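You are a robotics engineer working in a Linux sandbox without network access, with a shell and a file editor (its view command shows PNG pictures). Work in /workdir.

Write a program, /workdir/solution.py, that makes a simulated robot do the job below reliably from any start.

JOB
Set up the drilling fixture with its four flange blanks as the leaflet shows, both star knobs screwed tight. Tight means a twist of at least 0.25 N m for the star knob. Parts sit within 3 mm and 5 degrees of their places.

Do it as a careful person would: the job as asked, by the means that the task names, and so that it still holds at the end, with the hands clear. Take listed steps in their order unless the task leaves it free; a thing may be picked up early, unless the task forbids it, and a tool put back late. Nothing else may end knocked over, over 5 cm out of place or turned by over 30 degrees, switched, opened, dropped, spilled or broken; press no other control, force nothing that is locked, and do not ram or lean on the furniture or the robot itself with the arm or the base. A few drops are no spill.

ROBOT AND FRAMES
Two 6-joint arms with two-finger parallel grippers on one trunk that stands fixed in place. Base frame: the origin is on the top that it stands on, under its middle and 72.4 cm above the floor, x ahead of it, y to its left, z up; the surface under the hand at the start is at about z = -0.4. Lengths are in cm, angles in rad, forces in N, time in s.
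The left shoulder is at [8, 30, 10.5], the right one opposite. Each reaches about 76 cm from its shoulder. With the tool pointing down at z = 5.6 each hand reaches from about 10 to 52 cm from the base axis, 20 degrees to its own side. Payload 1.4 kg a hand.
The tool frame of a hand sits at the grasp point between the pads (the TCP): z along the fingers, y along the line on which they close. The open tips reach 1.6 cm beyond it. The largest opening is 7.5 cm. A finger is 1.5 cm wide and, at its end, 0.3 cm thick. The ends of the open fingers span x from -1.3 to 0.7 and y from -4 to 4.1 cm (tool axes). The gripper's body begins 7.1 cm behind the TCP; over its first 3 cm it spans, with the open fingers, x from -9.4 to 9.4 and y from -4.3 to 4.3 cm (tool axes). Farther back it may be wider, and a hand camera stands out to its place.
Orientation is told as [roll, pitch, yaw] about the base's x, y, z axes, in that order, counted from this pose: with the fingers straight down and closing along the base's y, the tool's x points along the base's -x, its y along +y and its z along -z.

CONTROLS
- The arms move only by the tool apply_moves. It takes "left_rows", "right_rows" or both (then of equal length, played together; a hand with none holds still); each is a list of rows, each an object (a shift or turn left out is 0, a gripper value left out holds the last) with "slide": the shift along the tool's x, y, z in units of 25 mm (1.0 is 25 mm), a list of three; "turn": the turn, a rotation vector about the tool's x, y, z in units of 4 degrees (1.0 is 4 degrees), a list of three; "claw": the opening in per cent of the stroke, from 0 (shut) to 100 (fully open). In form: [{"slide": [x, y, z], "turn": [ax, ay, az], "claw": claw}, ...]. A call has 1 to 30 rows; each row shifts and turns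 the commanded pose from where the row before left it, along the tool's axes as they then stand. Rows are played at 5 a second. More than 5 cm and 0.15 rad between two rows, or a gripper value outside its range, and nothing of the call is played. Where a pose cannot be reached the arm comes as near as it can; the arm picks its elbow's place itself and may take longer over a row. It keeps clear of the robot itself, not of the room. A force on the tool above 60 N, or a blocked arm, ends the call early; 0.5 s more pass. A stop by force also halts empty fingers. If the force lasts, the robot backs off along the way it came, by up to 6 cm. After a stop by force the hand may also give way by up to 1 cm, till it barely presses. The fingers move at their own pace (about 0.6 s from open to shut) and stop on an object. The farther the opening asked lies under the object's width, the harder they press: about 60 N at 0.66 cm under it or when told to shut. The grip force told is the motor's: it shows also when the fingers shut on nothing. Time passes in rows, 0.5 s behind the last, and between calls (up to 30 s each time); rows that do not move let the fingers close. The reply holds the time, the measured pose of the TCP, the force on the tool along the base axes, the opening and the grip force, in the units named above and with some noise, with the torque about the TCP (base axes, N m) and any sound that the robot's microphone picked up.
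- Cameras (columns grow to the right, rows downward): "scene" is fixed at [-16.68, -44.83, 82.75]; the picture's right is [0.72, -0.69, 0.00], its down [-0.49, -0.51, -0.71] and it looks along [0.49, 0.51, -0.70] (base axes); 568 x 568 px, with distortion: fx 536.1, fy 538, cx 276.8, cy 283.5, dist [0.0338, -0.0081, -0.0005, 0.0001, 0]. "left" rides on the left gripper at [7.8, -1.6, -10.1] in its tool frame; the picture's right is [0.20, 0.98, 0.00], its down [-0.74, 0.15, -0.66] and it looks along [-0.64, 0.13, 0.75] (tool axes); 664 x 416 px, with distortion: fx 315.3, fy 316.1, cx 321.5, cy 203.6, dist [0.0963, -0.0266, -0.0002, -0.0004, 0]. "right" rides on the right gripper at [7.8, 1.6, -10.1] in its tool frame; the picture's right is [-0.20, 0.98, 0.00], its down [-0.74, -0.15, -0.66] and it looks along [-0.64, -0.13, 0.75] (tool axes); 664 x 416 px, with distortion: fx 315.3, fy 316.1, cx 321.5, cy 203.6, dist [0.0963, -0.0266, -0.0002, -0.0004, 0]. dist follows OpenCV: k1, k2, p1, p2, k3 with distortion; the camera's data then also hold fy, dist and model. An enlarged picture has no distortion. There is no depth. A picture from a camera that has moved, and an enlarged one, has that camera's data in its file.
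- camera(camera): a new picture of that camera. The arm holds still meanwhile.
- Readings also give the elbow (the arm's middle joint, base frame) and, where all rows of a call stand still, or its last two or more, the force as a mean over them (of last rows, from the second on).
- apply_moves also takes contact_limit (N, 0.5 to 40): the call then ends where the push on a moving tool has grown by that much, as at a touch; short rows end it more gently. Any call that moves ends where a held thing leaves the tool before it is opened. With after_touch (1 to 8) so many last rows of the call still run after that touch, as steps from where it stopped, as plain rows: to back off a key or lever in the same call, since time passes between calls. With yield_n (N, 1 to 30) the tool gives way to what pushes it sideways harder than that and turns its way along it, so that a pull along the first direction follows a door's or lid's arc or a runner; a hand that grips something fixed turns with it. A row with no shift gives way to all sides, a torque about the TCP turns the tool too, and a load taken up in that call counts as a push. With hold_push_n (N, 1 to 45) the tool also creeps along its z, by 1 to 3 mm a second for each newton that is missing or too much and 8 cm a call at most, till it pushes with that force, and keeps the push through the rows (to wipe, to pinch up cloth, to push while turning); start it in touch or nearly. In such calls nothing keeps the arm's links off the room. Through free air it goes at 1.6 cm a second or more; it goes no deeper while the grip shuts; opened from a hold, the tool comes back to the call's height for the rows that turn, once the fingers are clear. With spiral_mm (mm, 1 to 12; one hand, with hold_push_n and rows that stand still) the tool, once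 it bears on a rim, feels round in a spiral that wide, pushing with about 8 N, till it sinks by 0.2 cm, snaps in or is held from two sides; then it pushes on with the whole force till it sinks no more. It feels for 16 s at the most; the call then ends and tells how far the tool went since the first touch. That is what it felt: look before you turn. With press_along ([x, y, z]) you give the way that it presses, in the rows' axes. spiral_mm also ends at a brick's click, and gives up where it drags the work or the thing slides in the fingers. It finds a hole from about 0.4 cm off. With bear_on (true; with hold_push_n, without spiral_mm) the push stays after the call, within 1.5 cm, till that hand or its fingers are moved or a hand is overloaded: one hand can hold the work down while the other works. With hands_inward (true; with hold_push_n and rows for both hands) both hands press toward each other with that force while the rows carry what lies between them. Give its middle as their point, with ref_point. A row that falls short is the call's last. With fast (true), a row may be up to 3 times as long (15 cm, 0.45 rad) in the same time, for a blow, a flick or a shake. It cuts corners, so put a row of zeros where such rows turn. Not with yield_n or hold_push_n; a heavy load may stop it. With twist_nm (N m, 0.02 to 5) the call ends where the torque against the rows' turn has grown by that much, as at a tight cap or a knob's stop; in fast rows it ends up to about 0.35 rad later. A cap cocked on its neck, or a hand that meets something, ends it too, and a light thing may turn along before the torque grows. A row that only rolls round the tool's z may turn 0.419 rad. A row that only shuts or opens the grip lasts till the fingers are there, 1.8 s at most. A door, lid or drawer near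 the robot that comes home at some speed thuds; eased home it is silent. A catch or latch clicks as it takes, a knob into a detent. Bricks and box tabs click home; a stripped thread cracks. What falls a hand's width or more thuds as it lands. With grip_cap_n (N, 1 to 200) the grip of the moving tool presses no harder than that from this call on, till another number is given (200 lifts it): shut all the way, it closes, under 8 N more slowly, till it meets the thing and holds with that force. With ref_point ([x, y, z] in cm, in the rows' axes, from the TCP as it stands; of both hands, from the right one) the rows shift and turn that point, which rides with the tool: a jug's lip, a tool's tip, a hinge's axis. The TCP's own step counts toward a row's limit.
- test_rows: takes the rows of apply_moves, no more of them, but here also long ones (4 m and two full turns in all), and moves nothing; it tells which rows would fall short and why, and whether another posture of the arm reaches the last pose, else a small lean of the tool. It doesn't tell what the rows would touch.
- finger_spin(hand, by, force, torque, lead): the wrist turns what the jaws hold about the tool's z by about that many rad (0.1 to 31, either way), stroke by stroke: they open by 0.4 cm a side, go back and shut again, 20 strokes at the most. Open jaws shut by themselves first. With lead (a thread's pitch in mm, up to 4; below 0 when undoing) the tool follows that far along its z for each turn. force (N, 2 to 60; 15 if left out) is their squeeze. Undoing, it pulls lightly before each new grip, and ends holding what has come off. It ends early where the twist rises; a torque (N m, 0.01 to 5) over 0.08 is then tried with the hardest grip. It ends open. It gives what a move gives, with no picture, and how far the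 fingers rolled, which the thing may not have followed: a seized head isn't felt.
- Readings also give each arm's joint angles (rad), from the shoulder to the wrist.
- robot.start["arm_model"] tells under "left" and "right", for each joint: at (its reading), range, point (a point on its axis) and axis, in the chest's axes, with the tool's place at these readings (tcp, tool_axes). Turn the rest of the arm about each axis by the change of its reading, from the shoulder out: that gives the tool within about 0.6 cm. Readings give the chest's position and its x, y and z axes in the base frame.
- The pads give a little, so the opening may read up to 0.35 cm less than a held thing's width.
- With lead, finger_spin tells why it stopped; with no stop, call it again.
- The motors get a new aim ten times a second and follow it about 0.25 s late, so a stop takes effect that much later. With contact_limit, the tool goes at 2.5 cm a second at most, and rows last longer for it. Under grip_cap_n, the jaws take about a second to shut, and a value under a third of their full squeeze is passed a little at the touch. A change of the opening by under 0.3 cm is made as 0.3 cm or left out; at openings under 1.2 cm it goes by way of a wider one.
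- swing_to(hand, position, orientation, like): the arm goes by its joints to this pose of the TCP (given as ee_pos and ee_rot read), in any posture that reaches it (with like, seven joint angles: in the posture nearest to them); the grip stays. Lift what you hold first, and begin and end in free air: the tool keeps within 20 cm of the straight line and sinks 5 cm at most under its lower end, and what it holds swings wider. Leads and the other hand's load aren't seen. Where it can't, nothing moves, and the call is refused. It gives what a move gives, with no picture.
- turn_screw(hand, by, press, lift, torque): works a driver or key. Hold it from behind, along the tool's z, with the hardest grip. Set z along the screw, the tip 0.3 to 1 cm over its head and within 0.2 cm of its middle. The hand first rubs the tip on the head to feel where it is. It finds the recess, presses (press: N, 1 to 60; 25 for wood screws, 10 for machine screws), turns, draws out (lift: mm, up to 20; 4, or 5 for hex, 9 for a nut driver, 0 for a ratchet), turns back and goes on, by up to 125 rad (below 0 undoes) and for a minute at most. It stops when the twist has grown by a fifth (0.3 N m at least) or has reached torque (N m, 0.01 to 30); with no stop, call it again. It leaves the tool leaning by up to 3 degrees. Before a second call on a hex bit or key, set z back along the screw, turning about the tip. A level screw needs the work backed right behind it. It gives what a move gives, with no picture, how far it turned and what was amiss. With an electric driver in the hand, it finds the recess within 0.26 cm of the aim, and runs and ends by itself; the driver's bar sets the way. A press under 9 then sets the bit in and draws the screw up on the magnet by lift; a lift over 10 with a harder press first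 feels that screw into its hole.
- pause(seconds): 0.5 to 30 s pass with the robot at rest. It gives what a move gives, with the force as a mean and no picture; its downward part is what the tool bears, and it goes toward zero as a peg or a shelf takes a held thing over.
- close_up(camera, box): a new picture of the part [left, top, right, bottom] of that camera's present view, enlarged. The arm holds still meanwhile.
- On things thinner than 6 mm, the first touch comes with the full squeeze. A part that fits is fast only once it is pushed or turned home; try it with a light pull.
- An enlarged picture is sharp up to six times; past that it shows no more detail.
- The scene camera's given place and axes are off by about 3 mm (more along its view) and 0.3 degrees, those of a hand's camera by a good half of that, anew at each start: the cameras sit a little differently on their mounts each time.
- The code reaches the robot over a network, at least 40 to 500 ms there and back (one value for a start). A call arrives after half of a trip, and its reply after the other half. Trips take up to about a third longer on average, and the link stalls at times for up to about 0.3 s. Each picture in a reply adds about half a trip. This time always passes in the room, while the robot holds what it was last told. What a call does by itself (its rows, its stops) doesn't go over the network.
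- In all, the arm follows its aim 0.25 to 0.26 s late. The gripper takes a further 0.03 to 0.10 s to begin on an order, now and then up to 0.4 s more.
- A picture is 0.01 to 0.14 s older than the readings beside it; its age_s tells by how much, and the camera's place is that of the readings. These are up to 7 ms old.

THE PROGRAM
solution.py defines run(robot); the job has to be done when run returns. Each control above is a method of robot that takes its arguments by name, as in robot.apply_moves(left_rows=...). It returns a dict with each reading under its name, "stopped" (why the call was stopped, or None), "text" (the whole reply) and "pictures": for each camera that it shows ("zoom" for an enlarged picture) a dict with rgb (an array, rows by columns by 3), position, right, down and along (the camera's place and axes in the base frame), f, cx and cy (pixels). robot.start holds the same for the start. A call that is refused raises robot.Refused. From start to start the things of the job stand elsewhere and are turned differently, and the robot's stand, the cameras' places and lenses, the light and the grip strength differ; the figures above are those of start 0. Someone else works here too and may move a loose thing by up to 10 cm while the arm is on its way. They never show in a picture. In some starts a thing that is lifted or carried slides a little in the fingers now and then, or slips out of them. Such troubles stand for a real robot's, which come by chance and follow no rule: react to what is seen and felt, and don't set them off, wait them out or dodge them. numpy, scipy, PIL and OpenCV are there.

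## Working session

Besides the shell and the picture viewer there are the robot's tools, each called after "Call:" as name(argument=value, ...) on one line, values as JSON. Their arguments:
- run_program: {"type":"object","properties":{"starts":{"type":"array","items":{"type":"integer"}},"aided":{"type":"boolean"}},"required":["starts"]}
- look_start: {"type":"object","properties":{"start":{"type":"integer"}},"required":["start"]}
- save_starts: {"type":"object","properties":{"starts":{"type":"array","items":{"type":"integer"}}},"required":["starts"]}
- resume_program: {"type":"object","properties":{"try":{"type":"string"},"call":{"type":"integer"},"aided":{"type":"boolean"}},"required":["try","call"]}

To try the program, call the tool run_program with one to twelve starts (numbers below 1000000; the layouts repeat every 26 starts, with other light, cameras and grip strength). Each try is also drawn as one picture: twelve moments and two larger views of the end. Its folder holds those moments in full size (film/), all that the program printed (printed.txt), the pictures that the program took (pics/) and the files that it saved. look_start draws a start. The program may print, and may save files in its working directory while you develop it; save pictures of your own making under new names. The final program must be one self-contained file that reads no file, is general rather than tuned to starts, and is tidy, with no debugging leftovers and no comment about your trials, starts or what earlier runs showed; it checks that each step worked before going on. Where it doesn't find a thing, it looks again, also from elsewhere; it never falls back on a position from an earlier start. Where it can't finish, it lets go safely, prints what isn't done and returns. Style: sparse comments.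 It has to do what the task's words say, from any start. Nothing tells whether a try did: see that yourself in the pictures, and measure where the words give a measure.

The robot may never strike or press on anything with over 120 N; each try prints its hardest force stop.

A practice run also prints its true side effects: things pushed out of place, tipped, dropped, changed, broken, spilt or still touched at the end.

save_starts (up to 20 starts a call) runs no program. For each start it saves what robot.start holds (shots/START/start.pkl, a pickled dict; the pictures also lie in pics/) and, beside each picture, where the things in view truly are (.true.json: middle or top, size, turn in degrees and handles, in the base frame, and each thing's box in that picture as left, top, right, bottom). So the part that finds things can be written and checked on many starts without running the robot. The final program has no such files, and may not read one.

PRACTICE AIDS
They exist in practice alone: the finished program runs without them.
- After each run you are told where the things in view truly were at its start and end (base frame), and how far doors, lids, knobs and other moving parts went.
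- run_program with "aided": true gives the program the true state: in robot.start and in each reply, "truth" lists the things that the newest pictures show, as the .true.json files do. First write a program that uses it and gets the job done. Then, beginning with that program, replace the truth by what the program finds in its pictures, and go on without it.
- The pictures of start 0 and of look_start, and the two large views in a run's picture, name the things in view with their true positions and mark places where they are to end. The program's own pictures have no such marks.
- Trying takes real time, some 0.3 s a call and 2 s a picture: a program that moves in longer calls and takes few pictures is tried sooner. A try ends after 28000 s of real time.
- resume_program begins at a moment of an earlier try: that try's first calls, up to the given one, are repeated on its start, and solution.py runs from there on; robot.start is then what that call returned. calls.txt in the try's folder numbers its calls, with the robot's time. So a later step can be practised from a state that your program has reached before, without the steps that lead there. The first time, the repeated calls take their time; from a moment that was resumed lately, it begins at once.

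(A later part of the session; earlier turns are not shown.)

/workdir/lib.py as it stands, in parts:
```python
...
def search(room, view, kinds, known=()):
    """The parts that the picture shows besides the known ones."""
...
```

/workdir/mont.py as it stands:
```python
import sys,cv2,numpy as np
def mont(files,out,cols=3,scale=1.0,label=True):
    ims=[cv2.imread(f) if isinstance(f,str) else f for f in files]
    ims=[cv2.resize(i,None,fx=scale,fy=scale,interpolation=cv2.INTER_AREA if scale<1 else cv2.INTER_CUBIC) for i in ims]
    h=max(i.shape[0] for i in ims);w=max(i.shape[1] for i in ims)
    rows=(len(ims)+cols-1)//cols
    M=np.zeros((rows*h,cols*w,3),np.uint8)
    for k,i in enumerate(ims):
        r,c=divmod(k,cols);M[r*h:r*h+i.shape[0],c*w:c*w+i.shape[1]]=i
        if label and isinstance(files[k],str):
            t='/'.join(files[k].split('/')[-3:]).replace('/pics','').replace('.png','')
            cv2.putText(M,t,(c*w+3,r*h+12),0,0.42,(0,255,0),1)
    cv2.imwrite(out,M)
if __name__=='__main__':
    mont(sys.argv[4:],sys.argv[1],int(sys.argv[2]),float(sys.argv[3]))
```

```bash
cd /workdir && cat src/60_arm.py
```

```text
def fewest_joints(J, off, choices):
    """Joints move in jerks, so a small error is left to few of them, and to those with short levers."""
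    for joints in choices:
        A = J[:, joints]
        x = np.linalg.solve(A.T @ A + np.eye(len(joints)) / 0.15 ** 2, A.T @ off)
        if norm(off - A @ x) < 0.8 and abs(x).max() < 0.06:
            break
    return np.eye(6)[:, joints] @ x


class Arm:
    """Joint angles are those that the robot reads; poses are the true ones."""
    STROKE = 7.5
    FRICTION = np.array([0.006, 0.004, 0.004, 0.012, 0.012, 0.011])
    LOAD_FRICTION = np.array([0, 0.0021, 0.0021, 0.005, 0.01, 0])
    WORKING = np.array([0, 0.5, 1.4, 1.2, 0, 0])

    def __init__(self, rig, name):
        start = rig.robot.start
        self.rig, self.room, self.name, self.other = rig, rig.room, name, None
        self.nominal = Kinematics(start['arm_model'][name], start['chest position'])
        self.side = np.sign(self.nominal.base[1])
        self.q, self.heading = self.nominal.from_reading(start[name + '_joint angles']), np.zeros(6)
        self.read(start)
        self.calibration = Calibration(self.nominal, inverse(self.nominal.tool(self.q)) @ camera_pose(start['pictures'][name]))
        self.true = self.calibration.kinematics
        self.command, self.tracked = self.q, False
        self.lead = np.outer([-1, 1], np.ones(6))
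        self.bias = np.zeros(6)
        self.held, self.parked, self.failures = None, False, []
        self.rest = self.resting_postures()[0]

    def read(self, reply):
        q = self.nominal.from_reading(reply[self.name + '_joint angles'])
        tool = self.nominal.tool(q)
        R = Rotation.from_euler('xyz', reply[self.name + '_ee_rot']).as_matrix() @ TOOL_DOWN
        off = np.r_[reply[self.name + '_ee_pos'] - tool[:3, 3], rotvec(R @ tool[:3, :3].T)]
        J = self.nominal.jacobian(q, tool[:3, 3])
        q = q + J.T @ np.linalg.solve(J @ J.T + np.diag([600] * 3 + [1] * 3), off)
        self.heading = np.clip(self.heading + (q - self.q) / 0.006, -1, 1)
        self.q, self.opening = q, reply[self.name + '_opening']
        self.force, self.torque = reply[self.name + '_contact_force'], reply[self.name + '_torque']

    def error(self, q, heading=np.zeros(6)):
        return self.calibration.error(self.calibration.causes(q, heading)) + self.bias

    def pose(self):
        return self.true.tool(self.q + self.error(self.q, self.heading))

    def jacobian(self, point):
        return self.true.jacobian(self.q + self.error(self.q, self.heading), point)

    def solve(self, poses):
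        """Rough joint angles for any array of poses, and their distance from the limits."""
        q, room = self.true.solve(poses)
        q = q - self.error(self.WORKING)
        bend = np.where(room < -0.15, room, q[..., 2] - Kinematics.FORE_BEND - 0.22)
        return q, np.minimum(np.minimum(q - self.true.low, self.true.high - q).min(-1), bend)

    def joints_for(self, pose):
        true = self.true.solve(pose)[0]
        q = true - self.error(self.q, self.heading)
        return true - self.error(q, np.clip(self.heading + (q - self.q) / 0.006, -1, 1))

    def holds_on(self):
        return self.held is not None and self.opening > 0.4 * self.held.width

    def shape(self):
        beads_ = [hand_beads(self.opening)]
        return np.vstack(beads_ + ([carried(self.held.solid, self.held.pose)] if self.held else []))

    def spheres(self, q):
        links = self.true.links(q + self.error(self.WORKING))
        return np.concatenate([placed(T, shape) for T, shape in zip(links, LINKS + [HAND_ROUGHLY])], -2)

    def body_clearance(self, joints, shape, blocks, other=None):
        """How far the links stay from the blocks, and links and hand from the rest of the robot."""
        upper, fore, wrist, tool = self.true.links(joints + self.error(self.WORKING))
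        links = np.concatenate([placed(upper, LINKS[0][-1:]), placed(fore, LINKS[1]), placed(wrist, LINKS[2])], -2)
        robot = np.vstack([POLE + [*self.room.origin, 0], self.other.spheres(self.other.rest if other is None else other)])
        own = clearance(placed(inverse(upper) @ tool, shape), UPPER_ARM) + 1.0
        outer = gap_between(np.concatenate([links, placed(tool, shape)], -2), robot) - 0.3
        upper, _, _, tool = self.nominal.links(joints)
        as_read = np.minimum(clearance(placed(inverse(upper) @ tool, shape), UPPER_ARM), clearance(placed(tool, shape), ARM_BASES))
        return np.min([clearance(links, blocks), outer, own, as_read + 0.3], axis=0)

    def clearance(self, joints, shape, blocks, other=None):
        hand = placed(self.true.tool(joints + self.error(self.WORKING)), shape)
        return np.minimum(clearance(hand, blocks), self.body_clearance(joints, shape, blocks, other))

    def rows_to(self, path):
        rows, last = [], self.command
        for q in path:
            tools = self.nominal.tool(np.linspace(last, q, 6))
            moves = np.array([difference(a, b) for a, b in zip(tools, tools[1:])])
            count = int(5 * max(norm(moves[:, :3], axis=1).max() / 4.6, norm(moves[:, 3:], axis=1).max() / 0.14)) + 1
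            between = np.linspace(last, q, count + 1)
            tools = self.nominal.tool(between)
            for a, b, end in zip(tools, tools[1:], between[1:]):
                d = difference(a, b)
                rows.append(({'slide': (d[:3] / 2.5).tolist(), 'turn': (d[3:] / DEG / 4).tolist()}, end))
            last = q
        return rows

    def regain_track(self):
        """Rows are steps from the commanded pose, which a stop leaves unknown; this sets it anew."""
        q = np.clip(self.q - [0, 0.03, 0, 0, 0, 0], self.true.low + 0.02, self.true.high - 0.02)
        tool = self.nominal.tool(q)
        angles = Rotation.from_matrix(tool[:3, :3] @ TOOL_DOWN).as_euler('xyz')
        with contextlib.suppress(Trouble):
            if not self.rig.call('swing_to', hand=self.name, position=tool[:3, 3].tolist(), orientation=angles.tolist(),
                                 like=self.nominal.to_reading(q))['stopped']:
                self.command, self.tracked = q, True

    def play(self, path, opening=None, still=3, **options):
        """Commands the joints through the path; returns why the robot stopped early, if it did."""
        rows = self.rows_to([*path] + [path[-1]] * still)
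        if opening is not None:
            rows[0][0]['claw'] = float(np.clip(100 * opening / self.STROKE, 0, 100))
        for first in range(0, len(rows), 30):
            batch, ends = zip(*rows[first:first + 30])
            reply = self.rig.call('apply_moves', **{self.name + '_rows': list(batch)}, **options)
            if reply['stopped']:
                return reply['stopped']
            if 'out of reach' not in reply['text']:
                self.command = ends[-1]
        return None

    def friction(self, q):
        """How far the joints trail their commands."""
        return self.FRICTION + self.LOAD_FRICTION * abs(self.nominal.weight_torques(q))

    def led(self, path):
        """The commands that draw the joints along the path against their friction."""
        way = np.clip(np.diff(np.vstack([self.q, path]), axis=0) / 0.001, -1, 1)
        leads = (self.lead.mean(0) + way * (self.lead[1] - self.lead[0]) / 2) * [self.friction(q) for q in path]
        return np.clip(path + leads, self.true.low + 0.002, self.true.high - 0.002)

    def move(self, path, opening=None):
        """Takes the joints through free air, and learns from where they stop how far to lead them."""
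        start, last = self.q, np.diff(np.vstack([self.q, path]), axis=0)[-1]
        stopped = self.play(self.led(np.array(path)), opening)
        off = difference(*self.nominal.tool([self.q, path[-1]]))
        if stopped or norm(off[:3]) > 2.5 or norm(off[3:]) > 0.1 or abs(self.q - path[-1]).max() > 0.2:
            self.tracked = False
            raise Trouble('the %s arm fell short (%s)' % (self.name, stopped))
        misses = np.clip((path[-1] - self.q) / self.friction(self.q), -0.6, 0.6)
        for j in np.flatnonzero(abs(last) > 0.001):
            self.lead[int(last[j] > 0), j] += misses[j] * (0.35 if abs(self.q[j] - start[j]) > 0.0015 else 0.7)
        self.lead = np.clip(self.lead, [[-2.4], [0.1]], [[-0.1], [2.4]])

    def line(self, poses, step):
        path = []
        for a, b in zip([self.pose(), *poses], poses):
            d = difference(a, b)
            count = int(max(norm(d[:3]) / step, norm(d[3:]) / 0.12)) + 1
            path += [self.joints_for(blend(a, b, (k + 1) / count)) for k in range(count)]

    def glide(self, poses, step=1.0, free=True):
        """Takes the hand along straight lines through the poses."""
        path = self.line(poses, step)
        if free:
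            self.move(path)
        elif stopped := self.play(self.led(path)):
            raise Trouble('the %s hand was held up (%s)' % (self.name, stopped))

    def settle(self, pose, allowed):
        """Takes the hand to a pose, and trims it until it is about that near."""
        self.glide([pose], 0.4)
        for attempt in range(9):
            now, scale = self.pose(), np.repeat([allowed, 0.04], 3) * (1 + (attempt / 5) ** 2)
            off = np.r_[pose[:3, 3] - now[:3, 3], rotvec(pose[:3, :3] @ now[:3, :3].T)] / scale
            if norm(off) < 1.2:
                return
            if attempt > 1 and norm((off * scale)[:3]) > 1.0:
                break
            self.move([self.q + fewest_joints(self.jacobian(now[:3, 3]) / scale[:, None], off, (
                [3], [4], [3, 4], [1], [1, 3], [1, 4], [1, 3, 4], [0, 1, 3, 4, 5], range(6)))])
        raise Trouble('the %s hand does not get there' % self.name)

    def grip(self, opening, **options):
        self.play(self.led([self.q]), opening, **options)

    def travel(self, goal, opening=None):
        self.parked = False
        if not self.tracked:
            self.regain_track()
        shape = self.shape() if opening is None else np.vstack([self.shape(), hand_beads(opening)])
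        path = Router(self, goal, shape).waypoints()
        before = np.vstack([self.q, path])[-2]
        easing = goal + (before - goal) * min(0.5, 0.03 / max(abs(before - goal).max(), 1e-6))
        self.bias = np.zeros(6)
        self.move(np.vstack([path[:-1], easing, goal]), opening)

    def resting_postures(self):
        """Postures out of the way, those that hide the least of the table first."""
        spots = np.array([(x, y, 0) for x in range(8, 60, 4) for y in range(-62, 63, 4)], float)
        weights = np.exp(-((spots[:, 0] - 35) / 22) ** 2 - (spots[:, 1] / 45) ** 2)
        eye = self.rig.scene.pose[:3, 3]

        def cost(q):
            spheres = self.spheres(q)
            offsets = spheres[:, :3] - eye
            hidden = (norm(offsets, axis=1) ** 2 - (unit(spots - eye) @ offsets.T) ** 2 < spheres[:, 3] ** 2).any(1)
            return weights @ hidden + 3 * abs(q[0])

        return sorted((np.array([self.side * yaw, shoulder, 1.55 - shoulder, 1.3, 0, 0])
                       for yaw in (0.9, 1.3, 1.7, 2.1) for shoulder in (-0.3, 0.3)), key=cost)

    def park(self):
        self.travel(self.rest)
        self.parked = True

    def viewpoints(self, point, near, far, count=300):
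        """Postures from which the hand camera looks down at the point."""
        rng = self.rig.random
        bearing = np.arctan2(*(point - self.true.base)[1::-1])
        pitch, swing, roll = rng.uniform([-0.75, -0.5, -1.9], [0.45, 0.5, 1.9], (count, 3)).T
        R = about(2, bearing) @ about(1, pitch) @ about(0, swing) @ about(2, roll) @ TOOL_DOWN
        mount = self.calibration.mount
        sight = mount[:3, :3] @ unit([0, -0.33, 1])
        aims = mount[:3, 3] + rng.uniform(near, far, (count, 1)) * sight
        joints, room = self.solve(frame(point - (R @ aims[..., None])[..., 0], R))
        joints = joints[(room > 0.06) & ((R @ sight)[:, 2] < -0.62)]
        return joints[self.clearance(joints, self.shape(), self.room.blocks() + [slab(400, 400, -9, 4.5)]) > 2]

    def masked(self, view):
        for piece in finger_pieces(self.opening):
            view.hide(apply(view.pose @ inverse(self.calibration.mount), piece))
        self.rig.mask_robot(view, [self.other])
        return view

    def outlook(self, q):
        """What the hand camera would have in view in a posture."""
        view = blank_view(self.rig.robot.start['pictures'][self.name])
        view.pose = self.true.tool(q + self.error(q)) @ self.calibration.mount
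        return self.masked(view)

    def look(self, point=None, radius=0):
        """A picture of all that the hand camera sees, or of the surroundings of a point."""
        return self.masked(self.rig.picture(self.name, self.pose() @ self.calibration.mount, point, radius))

    def calibrate_mount(self, views):
        lines = [(np.array(line) + [0, self.opening / 2, 0]) * [1, side, 1] for line in FINGER_RIDGES for side in (1, -1)]
        ridges, mount = Ridges(lines, 0.2), self.calibration.given_mount
        views = [View(view.rgb, view.f, view.centre, mount) for view in views]
        fit = fit_edges(lambda x: [(view, nudged(mount, x), ridges, np.eye(4), ()) for view in views],
                        Calibration.SIGMA[3:9], 6)
        if fit.score > 0.5:
            self.calibration.add_mount(fit)

    def sight_plate(self, view, learn=True, extra=()):
        """Corrects the view and the calibration by the plate that it shows."""
        room, held = self.room, [Thing(self.held.kind, self.pose() @ self.held.pose)] if self.held else []
        marks = [thing for thing in room.fitted if thing.kind in ('flange', 'puck')]
        covers = [thing for thing in room.fitted if thing not in [*marks, *extra]] + [*held, *extra]
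        fit = locate_camera(view, fixture(room.plate) + marks, covers, 5 * np.sqrt(np.diag(self.calibration.doubt(self.q))))
        if fit.merit < 0.48 or fit.count < 25:
            return None
        view.pose = fit.camera
        if learn:
            self.calibration.add(self.q, self.heading, view.pose, fit.spread)
            self.bias = np.zeros(6)
        camera, scatter = self.pose() @ self.calibration.mount, 4 * Calibration.SCATTER
        step = scatter @ np.linalg.solve(scatter + fit.spread / 4, difference(camera, view.pose))
        self.bias = self.bias + np.linalg.solve(self.jacobian(camera[:3, 3]), np.kron(np.eye(2), camera[:3, :3]) @ step)
        return fit

    def calibrate(self):
        views = []
        choices = list(self.viewpoints(self.room.plate[:3, 3], 22, 44, 600)[:120])
        for _ in range(12):
            if len(views) == 6 or not choices:
                break
            gains = [np.linalg.slogdet(self.calibration.doubt(q))[1] - 0.5 * abs(q - self.q).max() for q in choices]
            with contextlib.suppress(Trouble):
                self.travel(choices.pop(int(np.argmax(gains))), self.STROKE)
                view = self.look()
                if self.sight_plate(view):
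                    views.append(view)
        if len(views) < 3:
            raise Trouble('the %s hand camera cannot make out the plate' % self.name)
        self.calibrate_mount(views[:3])
        return views


class Rig:
    def __init__(self, robot):
        self.robot, self.room, self.random = robot, Room(), np.random.default_rng(0)
        self.scene = blank_view(robot.start['pictures']['scene'])
        self.arms = [Arm(self, 'left'), Arm(self, 'right')]
        self.arms[0].other, self.arms[1].other = self.arms[::-1]

    def call(self, control, **arguments):
        try:
            reply = getattr(self.robot, control)(**arguments)
        except self.robot.Refused as refusal:
            raise Trouble('%s was refused: %s' % (control, refusal))
        for arm in self.arms:
            if arm.name + '_ee_pos' in reply:
                arm.read(reply)
            if reply.get('stopped') or arm.name + ' hand out of reach' in reply.get('text', ''):
                arm.command, arm.tracked = arm.q, False
        return reply

    def picture(self, camera, pose, point=None, radius=0):
        whole = self.robot.start['pictures'][camera]
        size = np.array(whole['rgb'].shape[1::-1], float)
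        box = np.r_[0, 0, size]
        if point is not None:
            local = apply(inverse(pose), point)
            half = np.minimum(max(whole['f'] * radius / max(local[2], 1), size[0] / 12), size / 2)
            middle = np.clip([whole['cx'], whole['cy']] + whole['f'] * local[:2] / max(local[2], 1), half, size - half)
            box = np.r_[np.ceil(middle - half), np.floor(middle + half)]
        zoom = self.call('close_up', camera=camera, box=box.tolist())['pictures']['zoom']
        return View(zoom['rgb'], zoom['f'], (zoom['cx'], zoom['cy']), pose)

    def mask_robot(self, view, arms):
        spheres = np.vstack([POLE + [*self.room.origin, 0]] + [arm.spheres(arm.q) for arm in arms])
        for centre, radius in zip(spheres[:, :3], spheres[:, 3] + 0.7):
            view.hide(centre + circle(radius, 0, 9)[0] @ turn_onto(EZ, unit(centre - view.pose[:3, 3])).T)

    def overlook(self, point=None, radius=0):
        view = self.picture('scene', self.scene.pose, point, radius)
        self.mask_robot(view, self.arms)
        return view

    def use(self, arm):
        if not arm.other.parked:
            arm.other.park()
```

```bash
cd /workdir && cat src/55_calib.py && cat exp/dbg.py exp/full.py && cat lg.sh
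```

```text
# ---------------------------------------------------------------- arms

class Calibration:
    """Learns where a hand truly is from where its camera is seen to be.

    The values are a shift of the base, a shift and turn of the camera on its mount and,
    for each joint, an offset, a yield to weight and a play that follows weight or motion.
    """
    SIGMA = np.r_[[1.2, 0.8, 0.7], [0.15] * 3, [0.003] * 3,
                  np.array([1, 1, 2, 3, 3, 3, 0.01, 0.1, 0.3, 0.4, 0.4, 0.1,
                            0.01, 0.1, 0.1, 0.2, 0.3, 0.3, 0.1, 0.05, 0.05, 0.1, 0.3, 0.6]) * DEG]
    SCATTER = np.diag([0.06] * 3 + [0.003] * 3) ** 2

    def __init__(self, kinematics, mount):
        self.nominal, self.given_mount = kinematics, mount
        self.kinematics, self.mount = copy.copy(kinematics), mount
        self.values, self.expected = np.zeros(33), np.zeros(33)
        self.prior = np.diag(self.SIGMA ** -2.0)
        self.information = self.prior
        self.sightings = []

    def causes(self, q, heading):
        torques = self.nominal.weight_torques(q)
        return np.array([np.ones(6), torques, np.tanh(torques / 0.05), heading])

    def error(self, causes):
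        return (causes * self.values[9:].reshape(4, 6)).sum(0)

    def predict(self, q, causes):
        """The camera's pose, and how it changes with the values."""
        q = q + self.error(causes)
        camera = self.kinematics.tool(q) @ self.mount
        into = np.kron(np.eye(2), camera[:3, :3].T)
        by_joint = into @ self.kinematics.jacobian(q, camera[:3, 3])
        return camera, np.hstack([into[:, :3], np.eye(6)] + [by_joint * cause for cause in causes])

    def add_mount(self, fit):
        self.prior[3:9, 3:9] = np.linalg.inv(fit.spread)
        self.expected[3:9] = fit.x
        self.update()

    def add(self, q, heading, camera, spread):
        self.sightings.append((q, self.causes(q, heading), camera, np.linalg.inv(spread + self.SCATTER)))
        for robust in [False] * (2 if len(self.sightings) < 8 else 0) + [True]:
            self.update(robust)

    def update(self, robust=True):
        self.information, pull = self.prior.copy(), self.prior @ (self.expected - self.values)
        for q, causes, seen, weight in self.sightings:
            camera, J = self.predict(q, causes)
            off = difference(camera, seen)
            weighted = J.T @ weight / (1 + robust * off @ weight @ off / 25)
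            self.information += weighted @ J
            pull += weighted @ off
        self.values = self.values + np.linalg.solve(self.information, pull)
        self.kinematics.base = self.nominal.base + self.values[:3]
        self.mount = nudged(self.given_mount, self.values[3:9])

    def doubt(self, q):
        """How far the camera may be off along and about its axes."""
        J = self.predict(q, self.causes(q, np.zeros(6)))[1]
        return J @ np.linalg.solve(self.information, J.T) + self.SCATTER
import re
class Dbg:
    """Logs calls and overlays while developing."""
    def __init__(s,rig,limit=1200,troubles=5):
        s.t0=time.time();s.limit=limit;s.tr=0;import builtins
        def pr(*a,**k):
            if k: return builtins.print(*a,**k)
            s.log('PRINT',*a);builtins.print(' '.join(map(str,a))[-400:].replace('Trying again','T').replace('; the commanded pose is now the measured one',''));s.tr+=str(a[0]).startswith('Trying')
            if s.tr>troubles: s.tr=-99;raise RuntimeError('too many troubles')
        globals()['print']=pr
        s.rig=rig;s.f=open('log.txt','w',buffering=1);s.n=0;s.time=0;s.k=0;s.truth=[];s.fits=[];os.makedirs('ov',exist_ok=True);np.set_printoptions(precision=3,suppress=True,linewidth=200)
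        call=rig.call
        def spy(c,**k):
            r=call(c,**k);s.n+=1;s.time=r.get('time',s.time);s.truth=r.get('truth',s.truth)
            if 'time' in r: s.reply=r
            if time.time()-s.t0>s.limit: raise RuntimeError('time limit')
            if r.get('stopped'): s.log('STOP',r['stopped'])
            for l in r.get('text','').split('\n'):
                if c!='close_up' and l and not re.match('time|(left|right)_(ee|con|mean|torq|open|grasp|joint|elb)|chest|stopped|.* joints allow|stops so far',l): s.log('TEXT',l[:200])
            return r
        rig.call=spy
    def log(s,*a): print(s.n,'%.0fs'%s.time,*[' '.join(str(x).replace('[',' ').replace(']',';').split()) if isinstance(x,np.ndarray) else x for x in a],file=s.f)
    def show(s,view,things,text):
        sc=240/max(view.rgb.shape[:2]) if view.rgb.shape[0]==view.rgb.shape[1] else 1
        im=cv2.resize((255*(view.rgb[...,::-1]/255.)**.7).astype(np.uint8),None,fx=sc,fy=sc,interpolation=cv2.INTER_CUBIC)
        for t,c in things:
            for u in (outline(view,t.solid,t.pose,[(o.solid,o.pose) for o in c])[1]+.5)*sc-.5: cv2.circle(im,tuple(np.round(u*16).astype(int)),10,(0,255,0),-1,cv2.LINE_AA,4)
        t='%d %s'%(s.n,text);cv2.putText(im,t,(2,11),0,.4,(0,0,0),3);cv2.putText(im,t,(2,11),0,.4,(255,255,255),1)
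        cv2.imwrite('ov/%04d_%s.jpg'%(s.n,text.split()[0]),im)
    def wrap(s,name,before=None,after=None,owner=None):
        f=getattr(owner,name) if owner else globals()[name]
        def g(*a,**k):
            if before: before(*a,**k)
            r=f(*a,**k)
            if after: after(r,*a,**k)
            return r
        if owner: setattr(owner,name,g)
        else: globals()[name]=g
    def hook(s):
        L=s.log;mm=lambda e:np.r_[e[:3]*10,e[3:]/DEG].round(1)
        def rf(r,view,thing,covers,*a,**k): s.all=getattr(s,'all',[]);s.all=s.all[:1]+s.all[1:][-40:]+[r];s.V={id(x):s.V[id(x)] for x in s.all[:-1]};s.V[id(r)]=(view,covers)
        s.wrap('refit',after=rf)
        def sh(r,tag):
            v,c=s.V[id(r)];s.show(v,[(r,c)],'%s %s %.2f %.1f'%(tag,r.kind,r.score,r.shown));s.fits.append(dict(n=s.n,tag=tag,kind=r.kind,pose=r.pose,png=cv2.imencode('.png',v.rgb)[1],free=cv2.imencode('.png',v.free)[1],f=v.f,c=v.centre,vpose=v.pose))
        def spo(sv,a,t,f=globals()['spot']):
            s.all=[];p=t.centre();room=sv.room
            try: return f(sv,a,t)
            finally:
                r=([x for x in s.all if x.pose is t.pose]+s.all[:1])[0]
                L('  spot',r.kind,'%.2f %.2f'%(r.score,r.shown),'moved',(r.centre()-p).round(2),'tilt %.0f'%(angle_between(r.pose[:3,2],EZ)/DEG),'low %.2f'%(apply(r.pose,r.solid.hull)[:,2].min()-room.level));sh(r,'spot')
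        globals()['spot']=spo
        lean=lambda h:np.arctan2(-h[0,2],-h[2,2])/DEG
        def pk(sv,m): s.move=m;L('PICK',m.source.kind,m.arm.name,m.source.centre().round(1),'lean %.0f w %.1f price %.1f'%(lean(m.hold),m.width,m.price),'->',apply(inverse(s.rig.room.plate),m.target.centre()).round(1))
        s.wrap('pick',before=pk)
        def mh0(arm): s.h0=arm.held.pose
        def mh(r,arm): s.last=[f for f in s.all if f.pose is arm.held.pose][0];L('  held %.2f %.2f'%(s.last.score,s.last.shown),'change',mm(np.r_[arm.held.pose[:3,3]-s.h0[:3,3],rotvec(arm.held.pose[:3,:3]@s.h0[:3,:3].T)]),'vs plan',(10*(arm.held.pose[:3,3]-s.move.hold[:3,3])).round(1),'open',arm.opening);sh(s.last,'held')
        s.wrap('measure_held',mh0,mh)
        s.wrap('settle',after=lambda r,a,p,t:L('  settle',mm(difference(p,a.pose()))),owner=Arm)
        def sp0(a,view,**k): s.p0=a.pose()
        def sp(r,a,view,**k):
            if not s.rig.room.unknown_height:
                L('    plate',r and '%.2f %d'%(r.score,r.count),'corr',mm(difference(s.p0,a.pose()))[:3],*(['off',mm(misfit(a,s.seat,s.seat.depth))] if a.held and getattr(s,'seat',0) else []))
                if not r or k.get('learn',True): s.show(view,[(t,s.rig.room.fitted) for t in fixture(s.rig.room.plate)],'plate')
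        s.wrap('sight_plate',sp0,sp,owner=Arm)
        def en(a,seat): s.seat=seat
        s.wrap('engage',en)
        def ls(r,a,by): L('  lowered %.2f'%by,mm(misfit(a,s.seat,s.seat.depth)),'F',s.reply[a.name+'_contact_force'])
        s.wrap('lower_shoulder',after=ls)
        s.moves=[]
        def pl0(a,path,*x,**k): s.m0=dict(n=s.n,arm=a.name,q0=a.q,c0=a.command,cmd=np.array(path),lead=a.lead.copy(),want=vars(s).pop('want',None),held=bool(a.held))
        s.wrap('play',pl0,lambda r,a,*x,**k:s.moves.append(dict(s.m0,q1=a.q,open=a.opening,F=a.force)),owner=Arm)
        s.wrap('move',lambda a,path,*x:setattr(s,'want',np.array(path)),owner=Arm)
        s.sh=sh;s.mm=mm
        s.wrap('push_home',after=lambda r,a,seat:L('  SEATED',seat.kind,mm(misfit(a,seat,0)),'F',s.reply[a.name+'_contact_force']))
        def ins(r,a,seat): L('  DONE %s %.2f %.2f'%(r.kind,r.score,r.shown),mm(difference(seat.pose,r.pose)));sh(r,'done')
        s.wrap('inspect',after=ins)
        s.wrap('reach',after=lambda r,t:L('REACH',t.arm.name,'lean %.0f stroke %.0f price %.1f gap %.2f'%(lean(t.stroke.hold),t.stroke.angle/DEG,t.stroke.price,t.gap())),owner=Turner)
        s.wrap('swing',after=lambda r,t,a,b,*x,**k:b>a and L('  swing %.2f twist %.2f'%(b,t.twist()),t.arm.opening,t.arm.force,'off',mm(difference(t.tools(b),t.arm.pose()))),owner=Turner)
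        s.wrap('travel',after=lambda r,a,*x:L('  travel',a.name,'lag',(1000*(a.command-a.q)).round()),owner=Arm)
job=run
def run(robot):
    cv2.setNumThreads(1);t0=time.time();H=SimpleNamespace(survey=None);init=Rig.__init__
    def made(rig,robot):
        init(rig,robot);H.rig=rig;H.D=D=Dbg(rig,9000,14);D.hook()
        def looked(sv,rig):
            H.survey=sv;room=rig.room;pickle.dump(dump_state(rig,sv),open('survey.pkl','wb'));D.log('SURVEY missing',sv.missing(),'real %.0f'%(time.time()-t0))
            leaf=[t for t in room.furniture if t.kind=='leaflet'][0];v=rig.overlook(leaf.centre(),24);g=np.mgrid[29.7:0:150j,-21:21:210j]
            a=sample(v.rgb,v.project(apply(leaf.pose,np.dstack([g[1],g[0],0*g[0]]))));v=rig.overlook(room.plate[:3,3],16);g=np.mgrid[0:-2.2:20j,-12.5:12.5:210j]
            b=sample(v.rgb,v.project(apply(room.plate,np.dstack([g[1],0*g[0]-8.5,g[0]]))));cv2.imwrite('leaf.jpg',np.vstack([a,b])[...,::-1])
        D.wrap('look_round',after=looked)
        D.wrap('next_move',lambda *a:pickle.dump(dump_state(rig,H.survey,False),open('s%d.pkl'%D.n,'wb')))
    Rig.__init__=made
    try:
        job(robot);cv2.imwrite('end.jpg',H.rig.overlook(H.rig.room.plate[:3,3]+2*EZ,15).rgb[...,::-1])
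    except Exception: print(traceback.format_exc())
    if H.survey: pickle.dump(dump_state(H.rig,H.survey),open('state.pkl','wb'))
    pickle.dump(H.D.fits,open('fits.pkl','wb'));pickle.dump(H.D.moves,open('moves.pkl','wb'));print('real',round(time.time()-t0),'cpu',round(time.process_time()))
# lg.sh run first last [exclude]
awk -v a=$2 -v b=$3 '$1>=a && $1<=b' runs/$1/log.txt | grep -v "${4:-zzzz}" | cut -c1-${5:-150}
```

```bash
cd /workdir && for s in 1 3 6 11 12 22 16 13; do echo "== $s"; grep -v "^A star" runs/027_start$s/printed.txt | cut -c1-160 | head -20; done
```

```text
== 1
T: the right arm fell short (stopped in row 5 (right hand): the held thing left the tool)
T: the right hand was held up (stopped in row 7 (right hand): the held thing left the tool)
T: the right hand was held up (stopped in row 7 (right hand): the held thing left the tool)
T: the fingers missed the washer
T: the right hand was held up (stopped in row 6 (right hand): the held thing left the tool)
T: the knob does not sit right
real 2277 cpu 210
== 3
T: the right hand does not get there
T: the pin lies otherwise than planned for
T: the left arm fell short (stopped in row 8 (left hand): the held thing left the tool)
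T: the pin lies otherwise than planned for
T: the right hand was held up (stopped in row 7 (right hand): the held thing left the tool)
T: the flange is not where it was
T: the knob lies otherwise than planned for
real 2062 cpu 202
== 6
T: the knob lies otherwise than planned for
T: the knob does not go home
T: the hand was held up at the knob (stopped in row 6 (right hand): the held thing left the tool)
real 2469 cpu 193
== 11
T: the pin is not where it was
T: the spring cannot be set down as it is held
T: the spring is not where it was
T: the fingers missed the clamp
T: the right hand does not get there
T: the right hand does not get there
real 1988 cpu 194
== 12
T: the pin does not show between the fingers
T: the spring does not go home
T: the knob does not sit right
real 2387 cpu 272
== 22
T: the pin is not where it was
T: the ball is not where it was
T: the ball is not where it was
T: the spring is not where it was
T: the spring lies otherwise than planned for
real 2314 cpu 241
== 16
T: the knob does not sit right
T: the knob is not where it was
T: the knob is not where it was
T: the knob is not where it was
T: the knob is not where it was
T: the knob is not where it was
T: the knob is not where it was
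T: the knob is not where it was
T: the knob is not where it was
T: the knob is not where it was
T: the knob is not where it was
T: the knob is not where it was
T: the knob is not where it was
Stopped: a knob could not be fitted.
Not done: fit 1 x knob, tighten 2 x knob
real 3001 cpu 561
== 13
T: the ball has moved
T: the ball is not where it was
T: the fingers missed the ball
T: the ball is not where it was
T: the left hand does not get there
T: the ball has moved
T: the ball lies otherwise than planned for
T: the left hand does not get there
T: the ball lies otherwise than planned for
T: the ball has moved
T: the ball lies otherwise than planned for
Stopped: a ball could not be fitted.
Not done: fit 1 x ball, fit 1 x puck, fit 2 x spring, fit 4 x flange, fit 2 x clamp, fit 2 x washer, fit 2 x knob, tighten 2 x knob
real 685 cpu 130
```

```bash
cd /workdir && grep -n "PRINT\|PICK" runs/027_start1/log.txt | cut -d: -f2- | cut -c1-130
```

```text
44 90s PICK pin right 45.6 -4.9 1.9; lean 15 w 3.1 price 2.1 -> 7. 4.5 0.5;
57 145s PRINT Trying again: the right arm fell short (stopped in row 5 (right hand): the held thing left the tool; the commanded p
63 150s PICK pin right 43.8 7.2 1.9; lean 22 w 3.1 price 2.3 -> 7. -4.5 0.5;
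75 185s PRINT Trying again: the right hand was held up (stopped in row 7 (right hand): the held thing left the tool; the commanded
79 190s PICK pin left 26. 26.3 1.9; lean 7 w 3.1 price 2.1 -> -7. -4.5 0.5;
106 241s PICK pin left 50.6 27.6 1.9; lean 15 w 3.1 price 2.5 -> -7. 4.5 0.5;
132 284s PICK pin right 42.4 7.7 1.7; lean 22 w 3.1 price 5.3 -> 7. -4.5 0.5;
161 338s PICK pin right 53.2 -10. 1.6; lean -90 w 3.1 price 24.7 -> -19. -20. -0.2;
177 372s PICK pin right 12.7 6.6 1.8; lean 22 w 3.1 price 4.4 -> 7. 4.5 0.5;
207 422s PICK ball right 20.8 -10.8 1.2; lean -98 w 2.2 price 29.2 -> -18.9 -20.9 -0.6;
214 449s PRINT Trying again: the right hand was held up (stopped in row 7 (right hand): the held thing left the tool; the commande
234 484s PICK ball left 21.3 -10.6 1.1; lean 97 w 2.2 price 31.3 -> -14. -14.7 -0.6;
255 560s PICK ball right 18.9 2. 1.2; lean -52 w 1.8 price 18.4 -> 0. -4.5 1.2;
285 613s PICK puck right 14.4 14.5 2. ; lean 7 w 2.6 price 0.3 -> 0. 4.5 0.5;
314 658s PICK spring right 11.6 -1.6 1.6; lean 7 w 1.8 price 0.4 -> 7. -0. 1.5;
343 707s PICK spring right 15.7 22.7 1.5; lean 22 w 1.8 price 0.8 -> -7. -0. 1.5;
373 757s PICK flange right 50.9 -16.7 1.4; lean 7 w 3.2 price 0.0 -> -7. 4.5 2.1;
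399 804s PICK flange right 38.3 -43.5 1.9; lean 7 w 3.2 price 0.1 -> 7. -4.5 2.1;
424 847s PICK flange right 18. -34.9 1.3; lean -0 w 3.2 price 0.1 -> 7. 4.5 2.1;
453 893s PICK flange left 8.2 -14.3 1.1; lean 7 w 3.2 price 0.2 -> -7. -4.5 2.1;
487 951s PICK clamp right 29.8 -31.7 1.1; lean 7 w 2.6 price 0.4 -> -7. -0. 3.6;
514 997s PICK clamp right 51.8 -39.9 1.1; lean 22 w 2.6 price 13.5 -> 7. -0. 3.6;
549 1050s PICK washer right 46.7 1.4 0.9; lean 15 w 2.5 price 2.2 -> -7. -0. 4.9;
559 1071s PRINT Trying again: the fingers missed the washer
559 1071s PICK washer right 18.1 -14.1 0.4; lean 7 w 2.5 price 3.1 -> 7. -0. 4.9;
588 1114s PICK washer left 46.8 1.1 0.9; lean 22 w 2.5 price 2.3 -> -7. -0. 4.9;
623 1170s PICK knob right 23.7 10.3 1.2; lean 7 w 3.9 price 0.1 -> 7. -0. 7.3;
649 1218s PICK knob right 24.7 17.1 1.2; lean 15 w 3.9 price 0.2 -> -7. -0. 7.3;
661 1243s PRINT Trying again: the right hand was held up (stopped in row 6 (right hand): the held thing left the tool; the command
665 1248s PICK knob left 24.9 17.4 1.4; lean 15 w 3.9 price 0.2 -> -7. -0. 7.3;
693 1297s PRINT Trying again: the knob does not sit right
693 1297s PICK knob right 34.2 -3. 9.8; lean 15 w 3.9 price 1.4 -> -7. -0. 7.3;
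813 1615s PRINT A star knob is tight at 0.54 N m.
907 1890s PRINT A star knob is tight at 0.52 N m.
909 1895s PRINT real 2277 cpu 210
```

```bash
cd /workdir && sed -n '/^def locate_camera/,/^$/p' src/*.py; sed -n '/^def fit_edges/,/^def [a-z]/p' src/40_view.py
```

```text
def locate_camera(view, things, covers, sigma):
    """Fits the camera's pose to the things in its picture, from further starts while the fit is poor."""
    def fitted(start, span, least=0.0):
        fit = fit_edges(lambda x: staged(view, nudged(start, x), things, covers),
                        np.maximum(sigma, least * np.repeat([1, 0.04], 3)), span * view.f)
        fit.camera = nudged(start, fit.x)
        fit.merit = fit.score * fit.count / (fit.count + 5) - 0.04 * norm(difference(view.pose, fit.camera) / sigma)
        return fit

def fit_edges(scene, sigma, span, start=None, last_width=1.0):
    """Finds the values x that lay the edges of scene(x) on those in its pictures.

    scene(x) lists (view, camera pose, solid, its pose, what may hide it); sigma holds the
    expected size of each value, span the expected error in pixels.
    """
    sigma = np.asarray(sigma, float)
    x = np.zeros(len(sigma)) if start is None else np.array(start, float)
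    prior = np.diag(sigma ** -2.0)
    widths = [last_width] * 2
    while widths[0] < span:
        widths.insert(0, widths[0] * 1.7)
    for width in widths:
        varied = [scene(x + 1e-4 * e) for e in np.eye(len(x))]
        rows = []
        for k, (view, camera, solid, pose, others) in enumerate(scene(x)):
            back = view.pose @ inverse(camera)
            points, uv, normals = outline(view, solid, back @ pose, [(s, back @ at) for s, at in others])
            moved = [view.pixels(apply(inverse(v[k][1]) @ v[k][3], points)) - uv for v in varied]
            rows.append(((np.array(moved) * normals).sum(2).T / 1e-4, normals,
                         *edges_across(view, uv, normals, 2.5 * width + 1)))
        J, normals, offsets, clear = (np.vstack(column) for column in zip(*rows))
        if len(J) < 8:
            return Fit(x, np.diag(sigma ** 2), np.zeros(len(J)), normals)
        step, each = np.zeros(len(x)), np.arange(len(J))
        for _ in range(4):
            weights = clear * np.exp(-0.5 * ((offsets - (J @ step)[:, None]) / width) ** 2)
            best = weights.argmax(1)
            weight = weights[each, best]
            weighted = J.T * weight / (1.5 * width) ** 2
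            information = weighted @ J + prior
            step = np.linalg.solve(information, weighted @ offsets[each, best] - prior @ x)
        x = x + step
    return Fit(x, np.linalg.inv(information), weight, normals)
```

```bash
cd /workdir && grep -n "def locate_camera" -A22 src/*.py | tail -16 | cut -d- -f3-; ./lg.sh 027_start1 44 79 travel 130; echo ...; ./lg.sh 027_start1 207 234 travel 130;  echo ...; ./lg.sh 027_start1 549 560 travel 130; echo ...; ./lg.sh 027_start1 649 720 "travel\|plate" 130
```

```text
        return fit

    def starts():
        yield view.pose, 0.04
        yield turned_onto(view, things), 0.025
        for shift in np.vstack([np.zeros(3), np.eye(3), -np.eye(3)]) * 1.5:
            sight = things[0].pose[:3, 3] - best.camera[:3, 3]
            yield frame(best.camera[:3, 3] + shift, turn_onto(sight, sight - shift) @ best.camera[:3, :3]), 0.04

    best = fitted(view.pose, 0.015)
    for start, span in itertools.takewhile(lambda _: best.merit < 0.66, starts()):
        best = max(best, fitted(start, span, 1.0), key=lambda fit: fit.merit + 0.03 * (fit is best))
    return best


def sweep(view, solid, origin, xs, ys, turns, keep=10):
44 90s PICK pin right 45.6 -4.9 1.9; lean 15 w 3.1 price 2.1 -> 7. 4.5 0.5;
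46 126s   spot pin 0.82 1.00 moved 0.05 0.07 -0.02; tilt 0 low -0.12
48 129s   spot pin 0.71 1.00 moved 0.08 -0.06 0.01; tilt 1 low -0.11
53 138s   settle -1.4 0.8 0.8 -0.1 -0. -0.1;
56 142s   held 0.75 0.75 change 0.2 -0. -0.9 0. -0.1 -0. ; vs plan 1.7 -0. -1.8; open 3.08
57 145s STOP stopped in row 5 (right hand): the held thing left the tool; the commanded pose is now the measured one
57 145s PRINT Trying again: the right arm fell short (stopped in row 5 (right hand): the held thing left the tool; the commanded p
63 150s PICK pin right 43.8 7.2 1.9; lean 22 w 3.1 price 2.3 -> 7. -4.5 0.5;
65 168s   spot pin 0.82 1.00 moved 0.04 0.29 0.01; tilt 1 low -0.05
67 171s   spot pin 0.72 1.00 moved 0.04 -0.1 0.16; tilt 0 low 0.11
73 181s   settle 2.3 -0.6 1.1 -0.1 0. 0.2;
75 185s STOP stopped in row 7 (right hand): the held thing left the tool; the commanded pose is now the measured one
75 185s PRINT Trying again: the right hand was held up (stopped in row 7 (right hand): the held thing left the tool; the commanded
79 190s PICK pin left 26. 26.3 1.9; lean 7 w 3.1 price 2.1 -> -7. -4.5 0.5;
...
207 422s   DONE pin 0.70 0.94 0.1 -0.3 0. 0.1 -0.2 0. ;
207 422s PICK ball right 20.8 -10.8 1.2; lean -98 w 2.2 price 29.2 -> -18.9 -20.9 -0.6;
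209 439s   spot ball 0.46 1.00 moved -0.08 0.25 0.09; tilt 96 low 0.06
211 442s   spot ball 0.61 1.00 moved 0.03 -0.04 0.03; tilt 96 low 0.09
212 445s   settle -0.8 0.2 -0.3 -0.3 -0.3 -0.3;
214 449s STOP stopped in row 7 (right hand): the held thing left the tool; the commanded pose is now the measured one
214 449s PRINT Trying again: the right hand was held up (stopped in row 7 (right hand): the held thing left the tool; the commande
234 484s PICK ball left 21.3 -10.6 1.1; lean 97 w 2.2 price 31.3 -> -14. -14.7 -0.6;
...
549 1050s   DONE clamp 0.82 0.71 -0.4 0. 0.3 0.2 0.2 0.4;
549 1050s PICK washer right 46.7 1.4 0.9; lean 15 w 2.5 price 2.2 -> -7. -0. 4.9;
551 1056s   spot washer 0.60 1.00 moved 0.09 -0.11 -0.21; tilt 4 low 0.24
553 1058s   spot washer 0.59 1.00 moved -0.01 -0.18 0.15; tilt 4 low 0.40
556 1065s   settle -0. -0.6 -0.9 -0.1 -0.1 0.2;
559 1071s PRINT Trying again: the fingers missed the washer
559 1071s PICK washer right 18.1 -14.1 0.4; lean 7 w 2.5 price 3.1 -> 7. -0. 4.9;
...
649 1218s   DONE knob 0.85 1.00 0.2 -0.2 0.1 0.1 -0.6 -20.9;
649 1218s PICK knob right 24.7 17.1 1.2; lean 15 w 3.9 price 0.2 -> -7. -0. 7.3;
651 1225s   spot knob 0.70 1.00 moved -0.06 0.22 0.32; tilt 2 low 0.13
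653 1228s   spot knob 0.71 1.02 moved 0.17 -0.04 0.17; tilt 0 low 0.33
659 1238s   settle 1.1 -0.4 -0.1 -0.8 -0.4 -0.2;
661 1243s STOP stopped in row 6 (right hand): the held thing left the tool; the commanded pose is now the measured one
661 1243s PRINT Trying again: the right hand was held up (stopped in row 6 (right hand): the held thing left the tool; the command
665 1248s PICK knob left 24.9 17.4 1.4; lean 15 w 3.9 price 0.2 -> -7. -0. 7.3;
669 1263s   spot knob 0.83 1.00 moved -0.07 -0.33 -0.29; tilt 0 low -0.03
671 1266s   spot knob 0.80 1.00 moved 0. -0.05 -0.06; tilt 1 low -0.10
672 1268s   settle -0.8 1. -0.2 -0.2 -0.3 0. ;
675 1272s   held 0.74 0.89 change -0. 0.2 -0.9 0.3 -0.1 0.8; vs plan 1. 0.2 -0.6; open 3.97
677 1276s   held 0.76 0.89 change -0.1 0.1 0.2 -0.2 -0.1 -0.4; vs plan 0.9 0.3 -0.5; open 3.97
681 1280s   held 0.76 0.89 change -0. 0. 0. -0.1 -0. -0. ; vs plan 0.9 0.3 -0.5; open 3.97
684 1287s   lowered 0.94 -0.3 0.2 2.8 -0.8 -0.9 0. ; F [-1.0, 1.3, 0.7]
685 1290s   lowered 0.62 0.1 -0.2 8.4 -1.4 -1.4 -0. ; F [-3.3, 1.9, -0.3]
688 1291s   held 0.77 0.90 change -0.1 0.1 0.1 -0.2 -0.9 0.8; vs plan 0.8 0.4 -0.4; open 3.97
688 1291s   SEATED knob -0.8 -0.1 -0.3 0.4 0.8 -0. ; F [4.8, -5.1, 3.0]
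692 1297s   DONE knob 0.85 1.00 3.8 1.2 2.6 -0.8 1.8 -6.2;
693 1297s PRINT Trying again: the knob does not sit right
693 1297s PICK knob right 34.2 -3. 9.8; lean 15 w 3.9 price 1.4 -> -7. -0. 7.3;
697 1314s   spot knob 0.78 0.43 moved -0.22 -0.24 -0.23; tilt 1 low 8.37
699 1317s   spot knob 0.81 0.61 moved 0.03 0.04 0.09; tilt 1 low 8.46
700 1319s   settle 0.9 0.3 -0.4 0.1 -0.1 0.2;
703 1323s   held 0.66 0.88 change -0.1 -0.1 -0.1 -0. -1.7 -0.3; vs plan -0.9 -0.1 0.3; open 3.97
705 1327s   held 0.69 0.88 change 0. -0. -0.1 0.1 0.1 -0.2; vs plan -0.9 -0.1 0.2; open 3.97
709 1330s   held 0.67 0.89 change 0. -0. -0.1 -0. -0. -0.1; vs plan -0.9 -0.1 0.2; open 4.0
718 1343s   lowered 1.16 -0. -0.4 4.7 1. -0.7 -0. ; F [-1.1, 0.0, 0.4]
```

```bash
cd /workdir && cat ov.py | head -20; python ov.py 027_start1 551 596 "spot\|held" 2>/dev/null; ls runs/027_start1/ov | awk -F_ '$1>=551 && $1<=600' | tr '\n' ' '; ./lg.sh 027_start1 588 600 "travel\|plate" 130; python - <<'E'
import pickle
for m in pickle.load(open('runs/027_start1/moves.pkl','rb')):
    if 553<=m['n']<=559: print(m['n'],m['open'],m['F'])
E
```

```text
# ov.py dir first last [pattern]: montage of the overlays
import sys,glob,cv2,os
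from mont import mont
F=[f for f in sorted(glob.glob(f'runs/{sys.argv[1]}/ov/*{sys.argv[4] if len(sys.argv)>4 else ""}.jpg')) if int(sys.argv[2])<=int(os.path.basename(f)[:4])<=int(sys.argv[3])]
I=[cv2.imread(f) for f in F];I=[cv2.resize(i,None,fx=240/i.shape[0],fy=240/i.shape[0],interpolation=cv2.INTER_AREA) for i in I]
import numpy as np
rows=[[]]
for i in I:
    if sum(j.shape[1] for j in rows[-1])+i.shape[1]>1700: rows.append([])
    rows[-1].append(i)
W=max(sum(j.shape[1] for j in r) for r in rows)
cv2.imwrite('/tmp/a.png',np.vstack([np.hstack(r+[np.zeros((240,W-sum(j.shape[1] for j in r),3),np.uint8)]) for r in rows]))
0551_spot.jpg 0553_spot.jpg 0561_spot.jpg 0563_spot.jpg 0569_held.jpg 0571_held.jpg 0572_plate.jpg 0575_held.jpg 0584_held.jpg 0588_done.jpg 0592_spot.jpg 0594_spot.jpg 0599_held.jpg 588 1114s   DONE washer 0.72 0.87 -0.1 0.1 1.4 -0.2 0.9 0. ;
588 1114s PICK washer left 46.8 1.1 0.9; lean 22 w 2.5 price 2.3 -> -7. -0. 4.9;
592 1128s   spot washer 0.50 1.00 moved -0.04 0.38 -0.33; tilt 2 low 0.08
594 1131s   spot washer 0.51 1.00 moved -0.09 -0.01 -0.03; tilt 2 low 0.05
596 1135s   settle -0.2 -1.3 -0.2 0. 0. 0. ;
599 1139s   held 0.66 0.70 change -3.2 0.1 2.6 0.1 0.6 -0.1; vs plan -2.5 0.1 3.2; open 2.35Traceback (most recent call last):
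  File "<stdin>", line 3, in <module>
KeyError: 'open'
```

```bash
cd /workdir && python mont.py /tmp/a.png 5 1.3 runs/027_start1/ov/{0551_spot,0553_spot,0592_spot,0594_spot,0599_held}.jpg; sed -n '556,560p' runs/027_start1/calls.txt | cut -c1-200
```

```text
556 1065.4 s apply_moves
557 1067.1 s apply_moves
558 1068.7 s apply_moves
559 1070.6 s apply_moves
560 1076.3 s apply_moves
```

View /tmp/a.png

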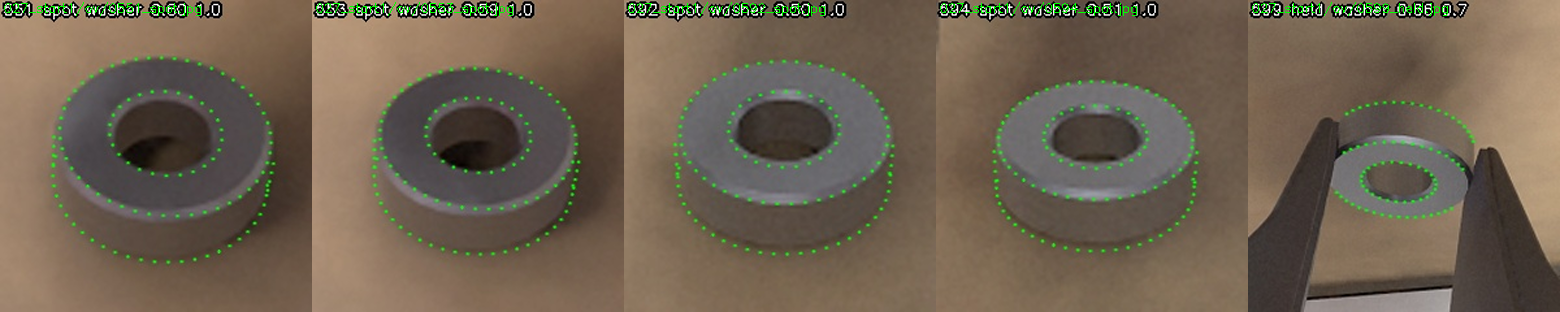

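```bash
cd /workdir && cat > t_low.py <<'E'
import re,glob,sys,numpy as np,collections
D=collections.defaultdict(list)
for pre in sys.argv[1:]:
  for f in sorted(glob.glob(f'runs/{pre}_*/log.txt')):
    lows=[];st=None;kind=None
    for l in open(f):
        if ' PICK ' in l: kind=l.split()[3];lows=[];st=None;lean=float(re.search(r'lean (\S+)',l)[1])
        elif ' spot ' in l: lows.append(float(l.split()[-1]))
        elif ' settle ' in l: st=np.array(l.split('settle')[1].replace(';','').split(),float)
        elif ' held ' in l and 'vs plan' in l and kind and st is not None:
            ch=np.array(l.split('change')[1].split(';')[0].split(),float)
            if len(lows)==2 and abs(lows[1])<.8 and abs(lean)<40: D[kind].append([*lows,*ch[:3]/10])
            kind=None
np.set_printoptions(precision=2,suppress=True)
for k,v in D.items():
    v=np.array(v);d=v[:,2]*-.57+v[:,4]*.82
    print(k,len(v),'low1 %.2f±%.2f low2 %.2f±%.2f'%(v[:,0].mean(),v[:,0].std(),v[:,1].mean(),v[:,1].std()),'held dx,dz',v[:,[2,4]].mean(0),v[:,[2,4]].std(0),'max',abs(v[:,4]).max().round(2),'corr(low2,dz) %.2f slope %.2f'%(np.corrcoef(v[:,1],v[:,4])[0,1],np.polyfit(v[:,1],v[:,4],1)[0]))
E
python t_low.py 026 027
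```

```text
pin 56 low1 0.02±0.22 low2 0.00±0.23 held dx,dz [-0.01 -0.07] [0.06 0.06] max 0.18 corr(low2,dz) -0.03 slope -0.01
ball 9 low1 -0.05±0.13 low2 -0.06±0.13 held dx,dz [-0.03 -0.06] [0.04 0.07] max 0.18 corr(low2,dz) -0.65 slope -0.37
puck 9 low1 0.04±0.15 low2 0.05±0.19 held dx,dz [-0.02 -0.05] [0.04 0.05] max 0.12 corr(low2,dz) 0.24 slope 0.06
spring 22 low1 0.18±0.15 low2 0.20±0.20 held dx,dz [-0.07  0.01] [0.11 0.16] max 0.44 corr(low2,dz) 0.38 slope 0.30
flange 41 low1 0.09±0.17 low2 0.10±0.18 held dx,dz [-0.02 -0.03] [0.08 0.08] max 0.34 corr(low2,dz) 0.38 slope 0.18
clamp 23 low1 0.09±0.20 low2 0.11±0.23 held dx,dz [-0.01 -0.01] [0.06 0.1 ] max 0.28 corr(low2,dz) -0.06 slope -0.03
washer 20 low1 0.11±0.14 low2 0.13±0.19 held dx,dz [-0.03 -0.03] [0.1 0.1] max 0.26 corr(low2,dz) -0.09 slope -0.05
knob 20 low1 0.05±0.26 low2 0.05±0.30 held dx,dz [-0.02 -0.04] [0.06 0.05] max 0.13 corr(low2,dz) 0.19 slope 0.03
```

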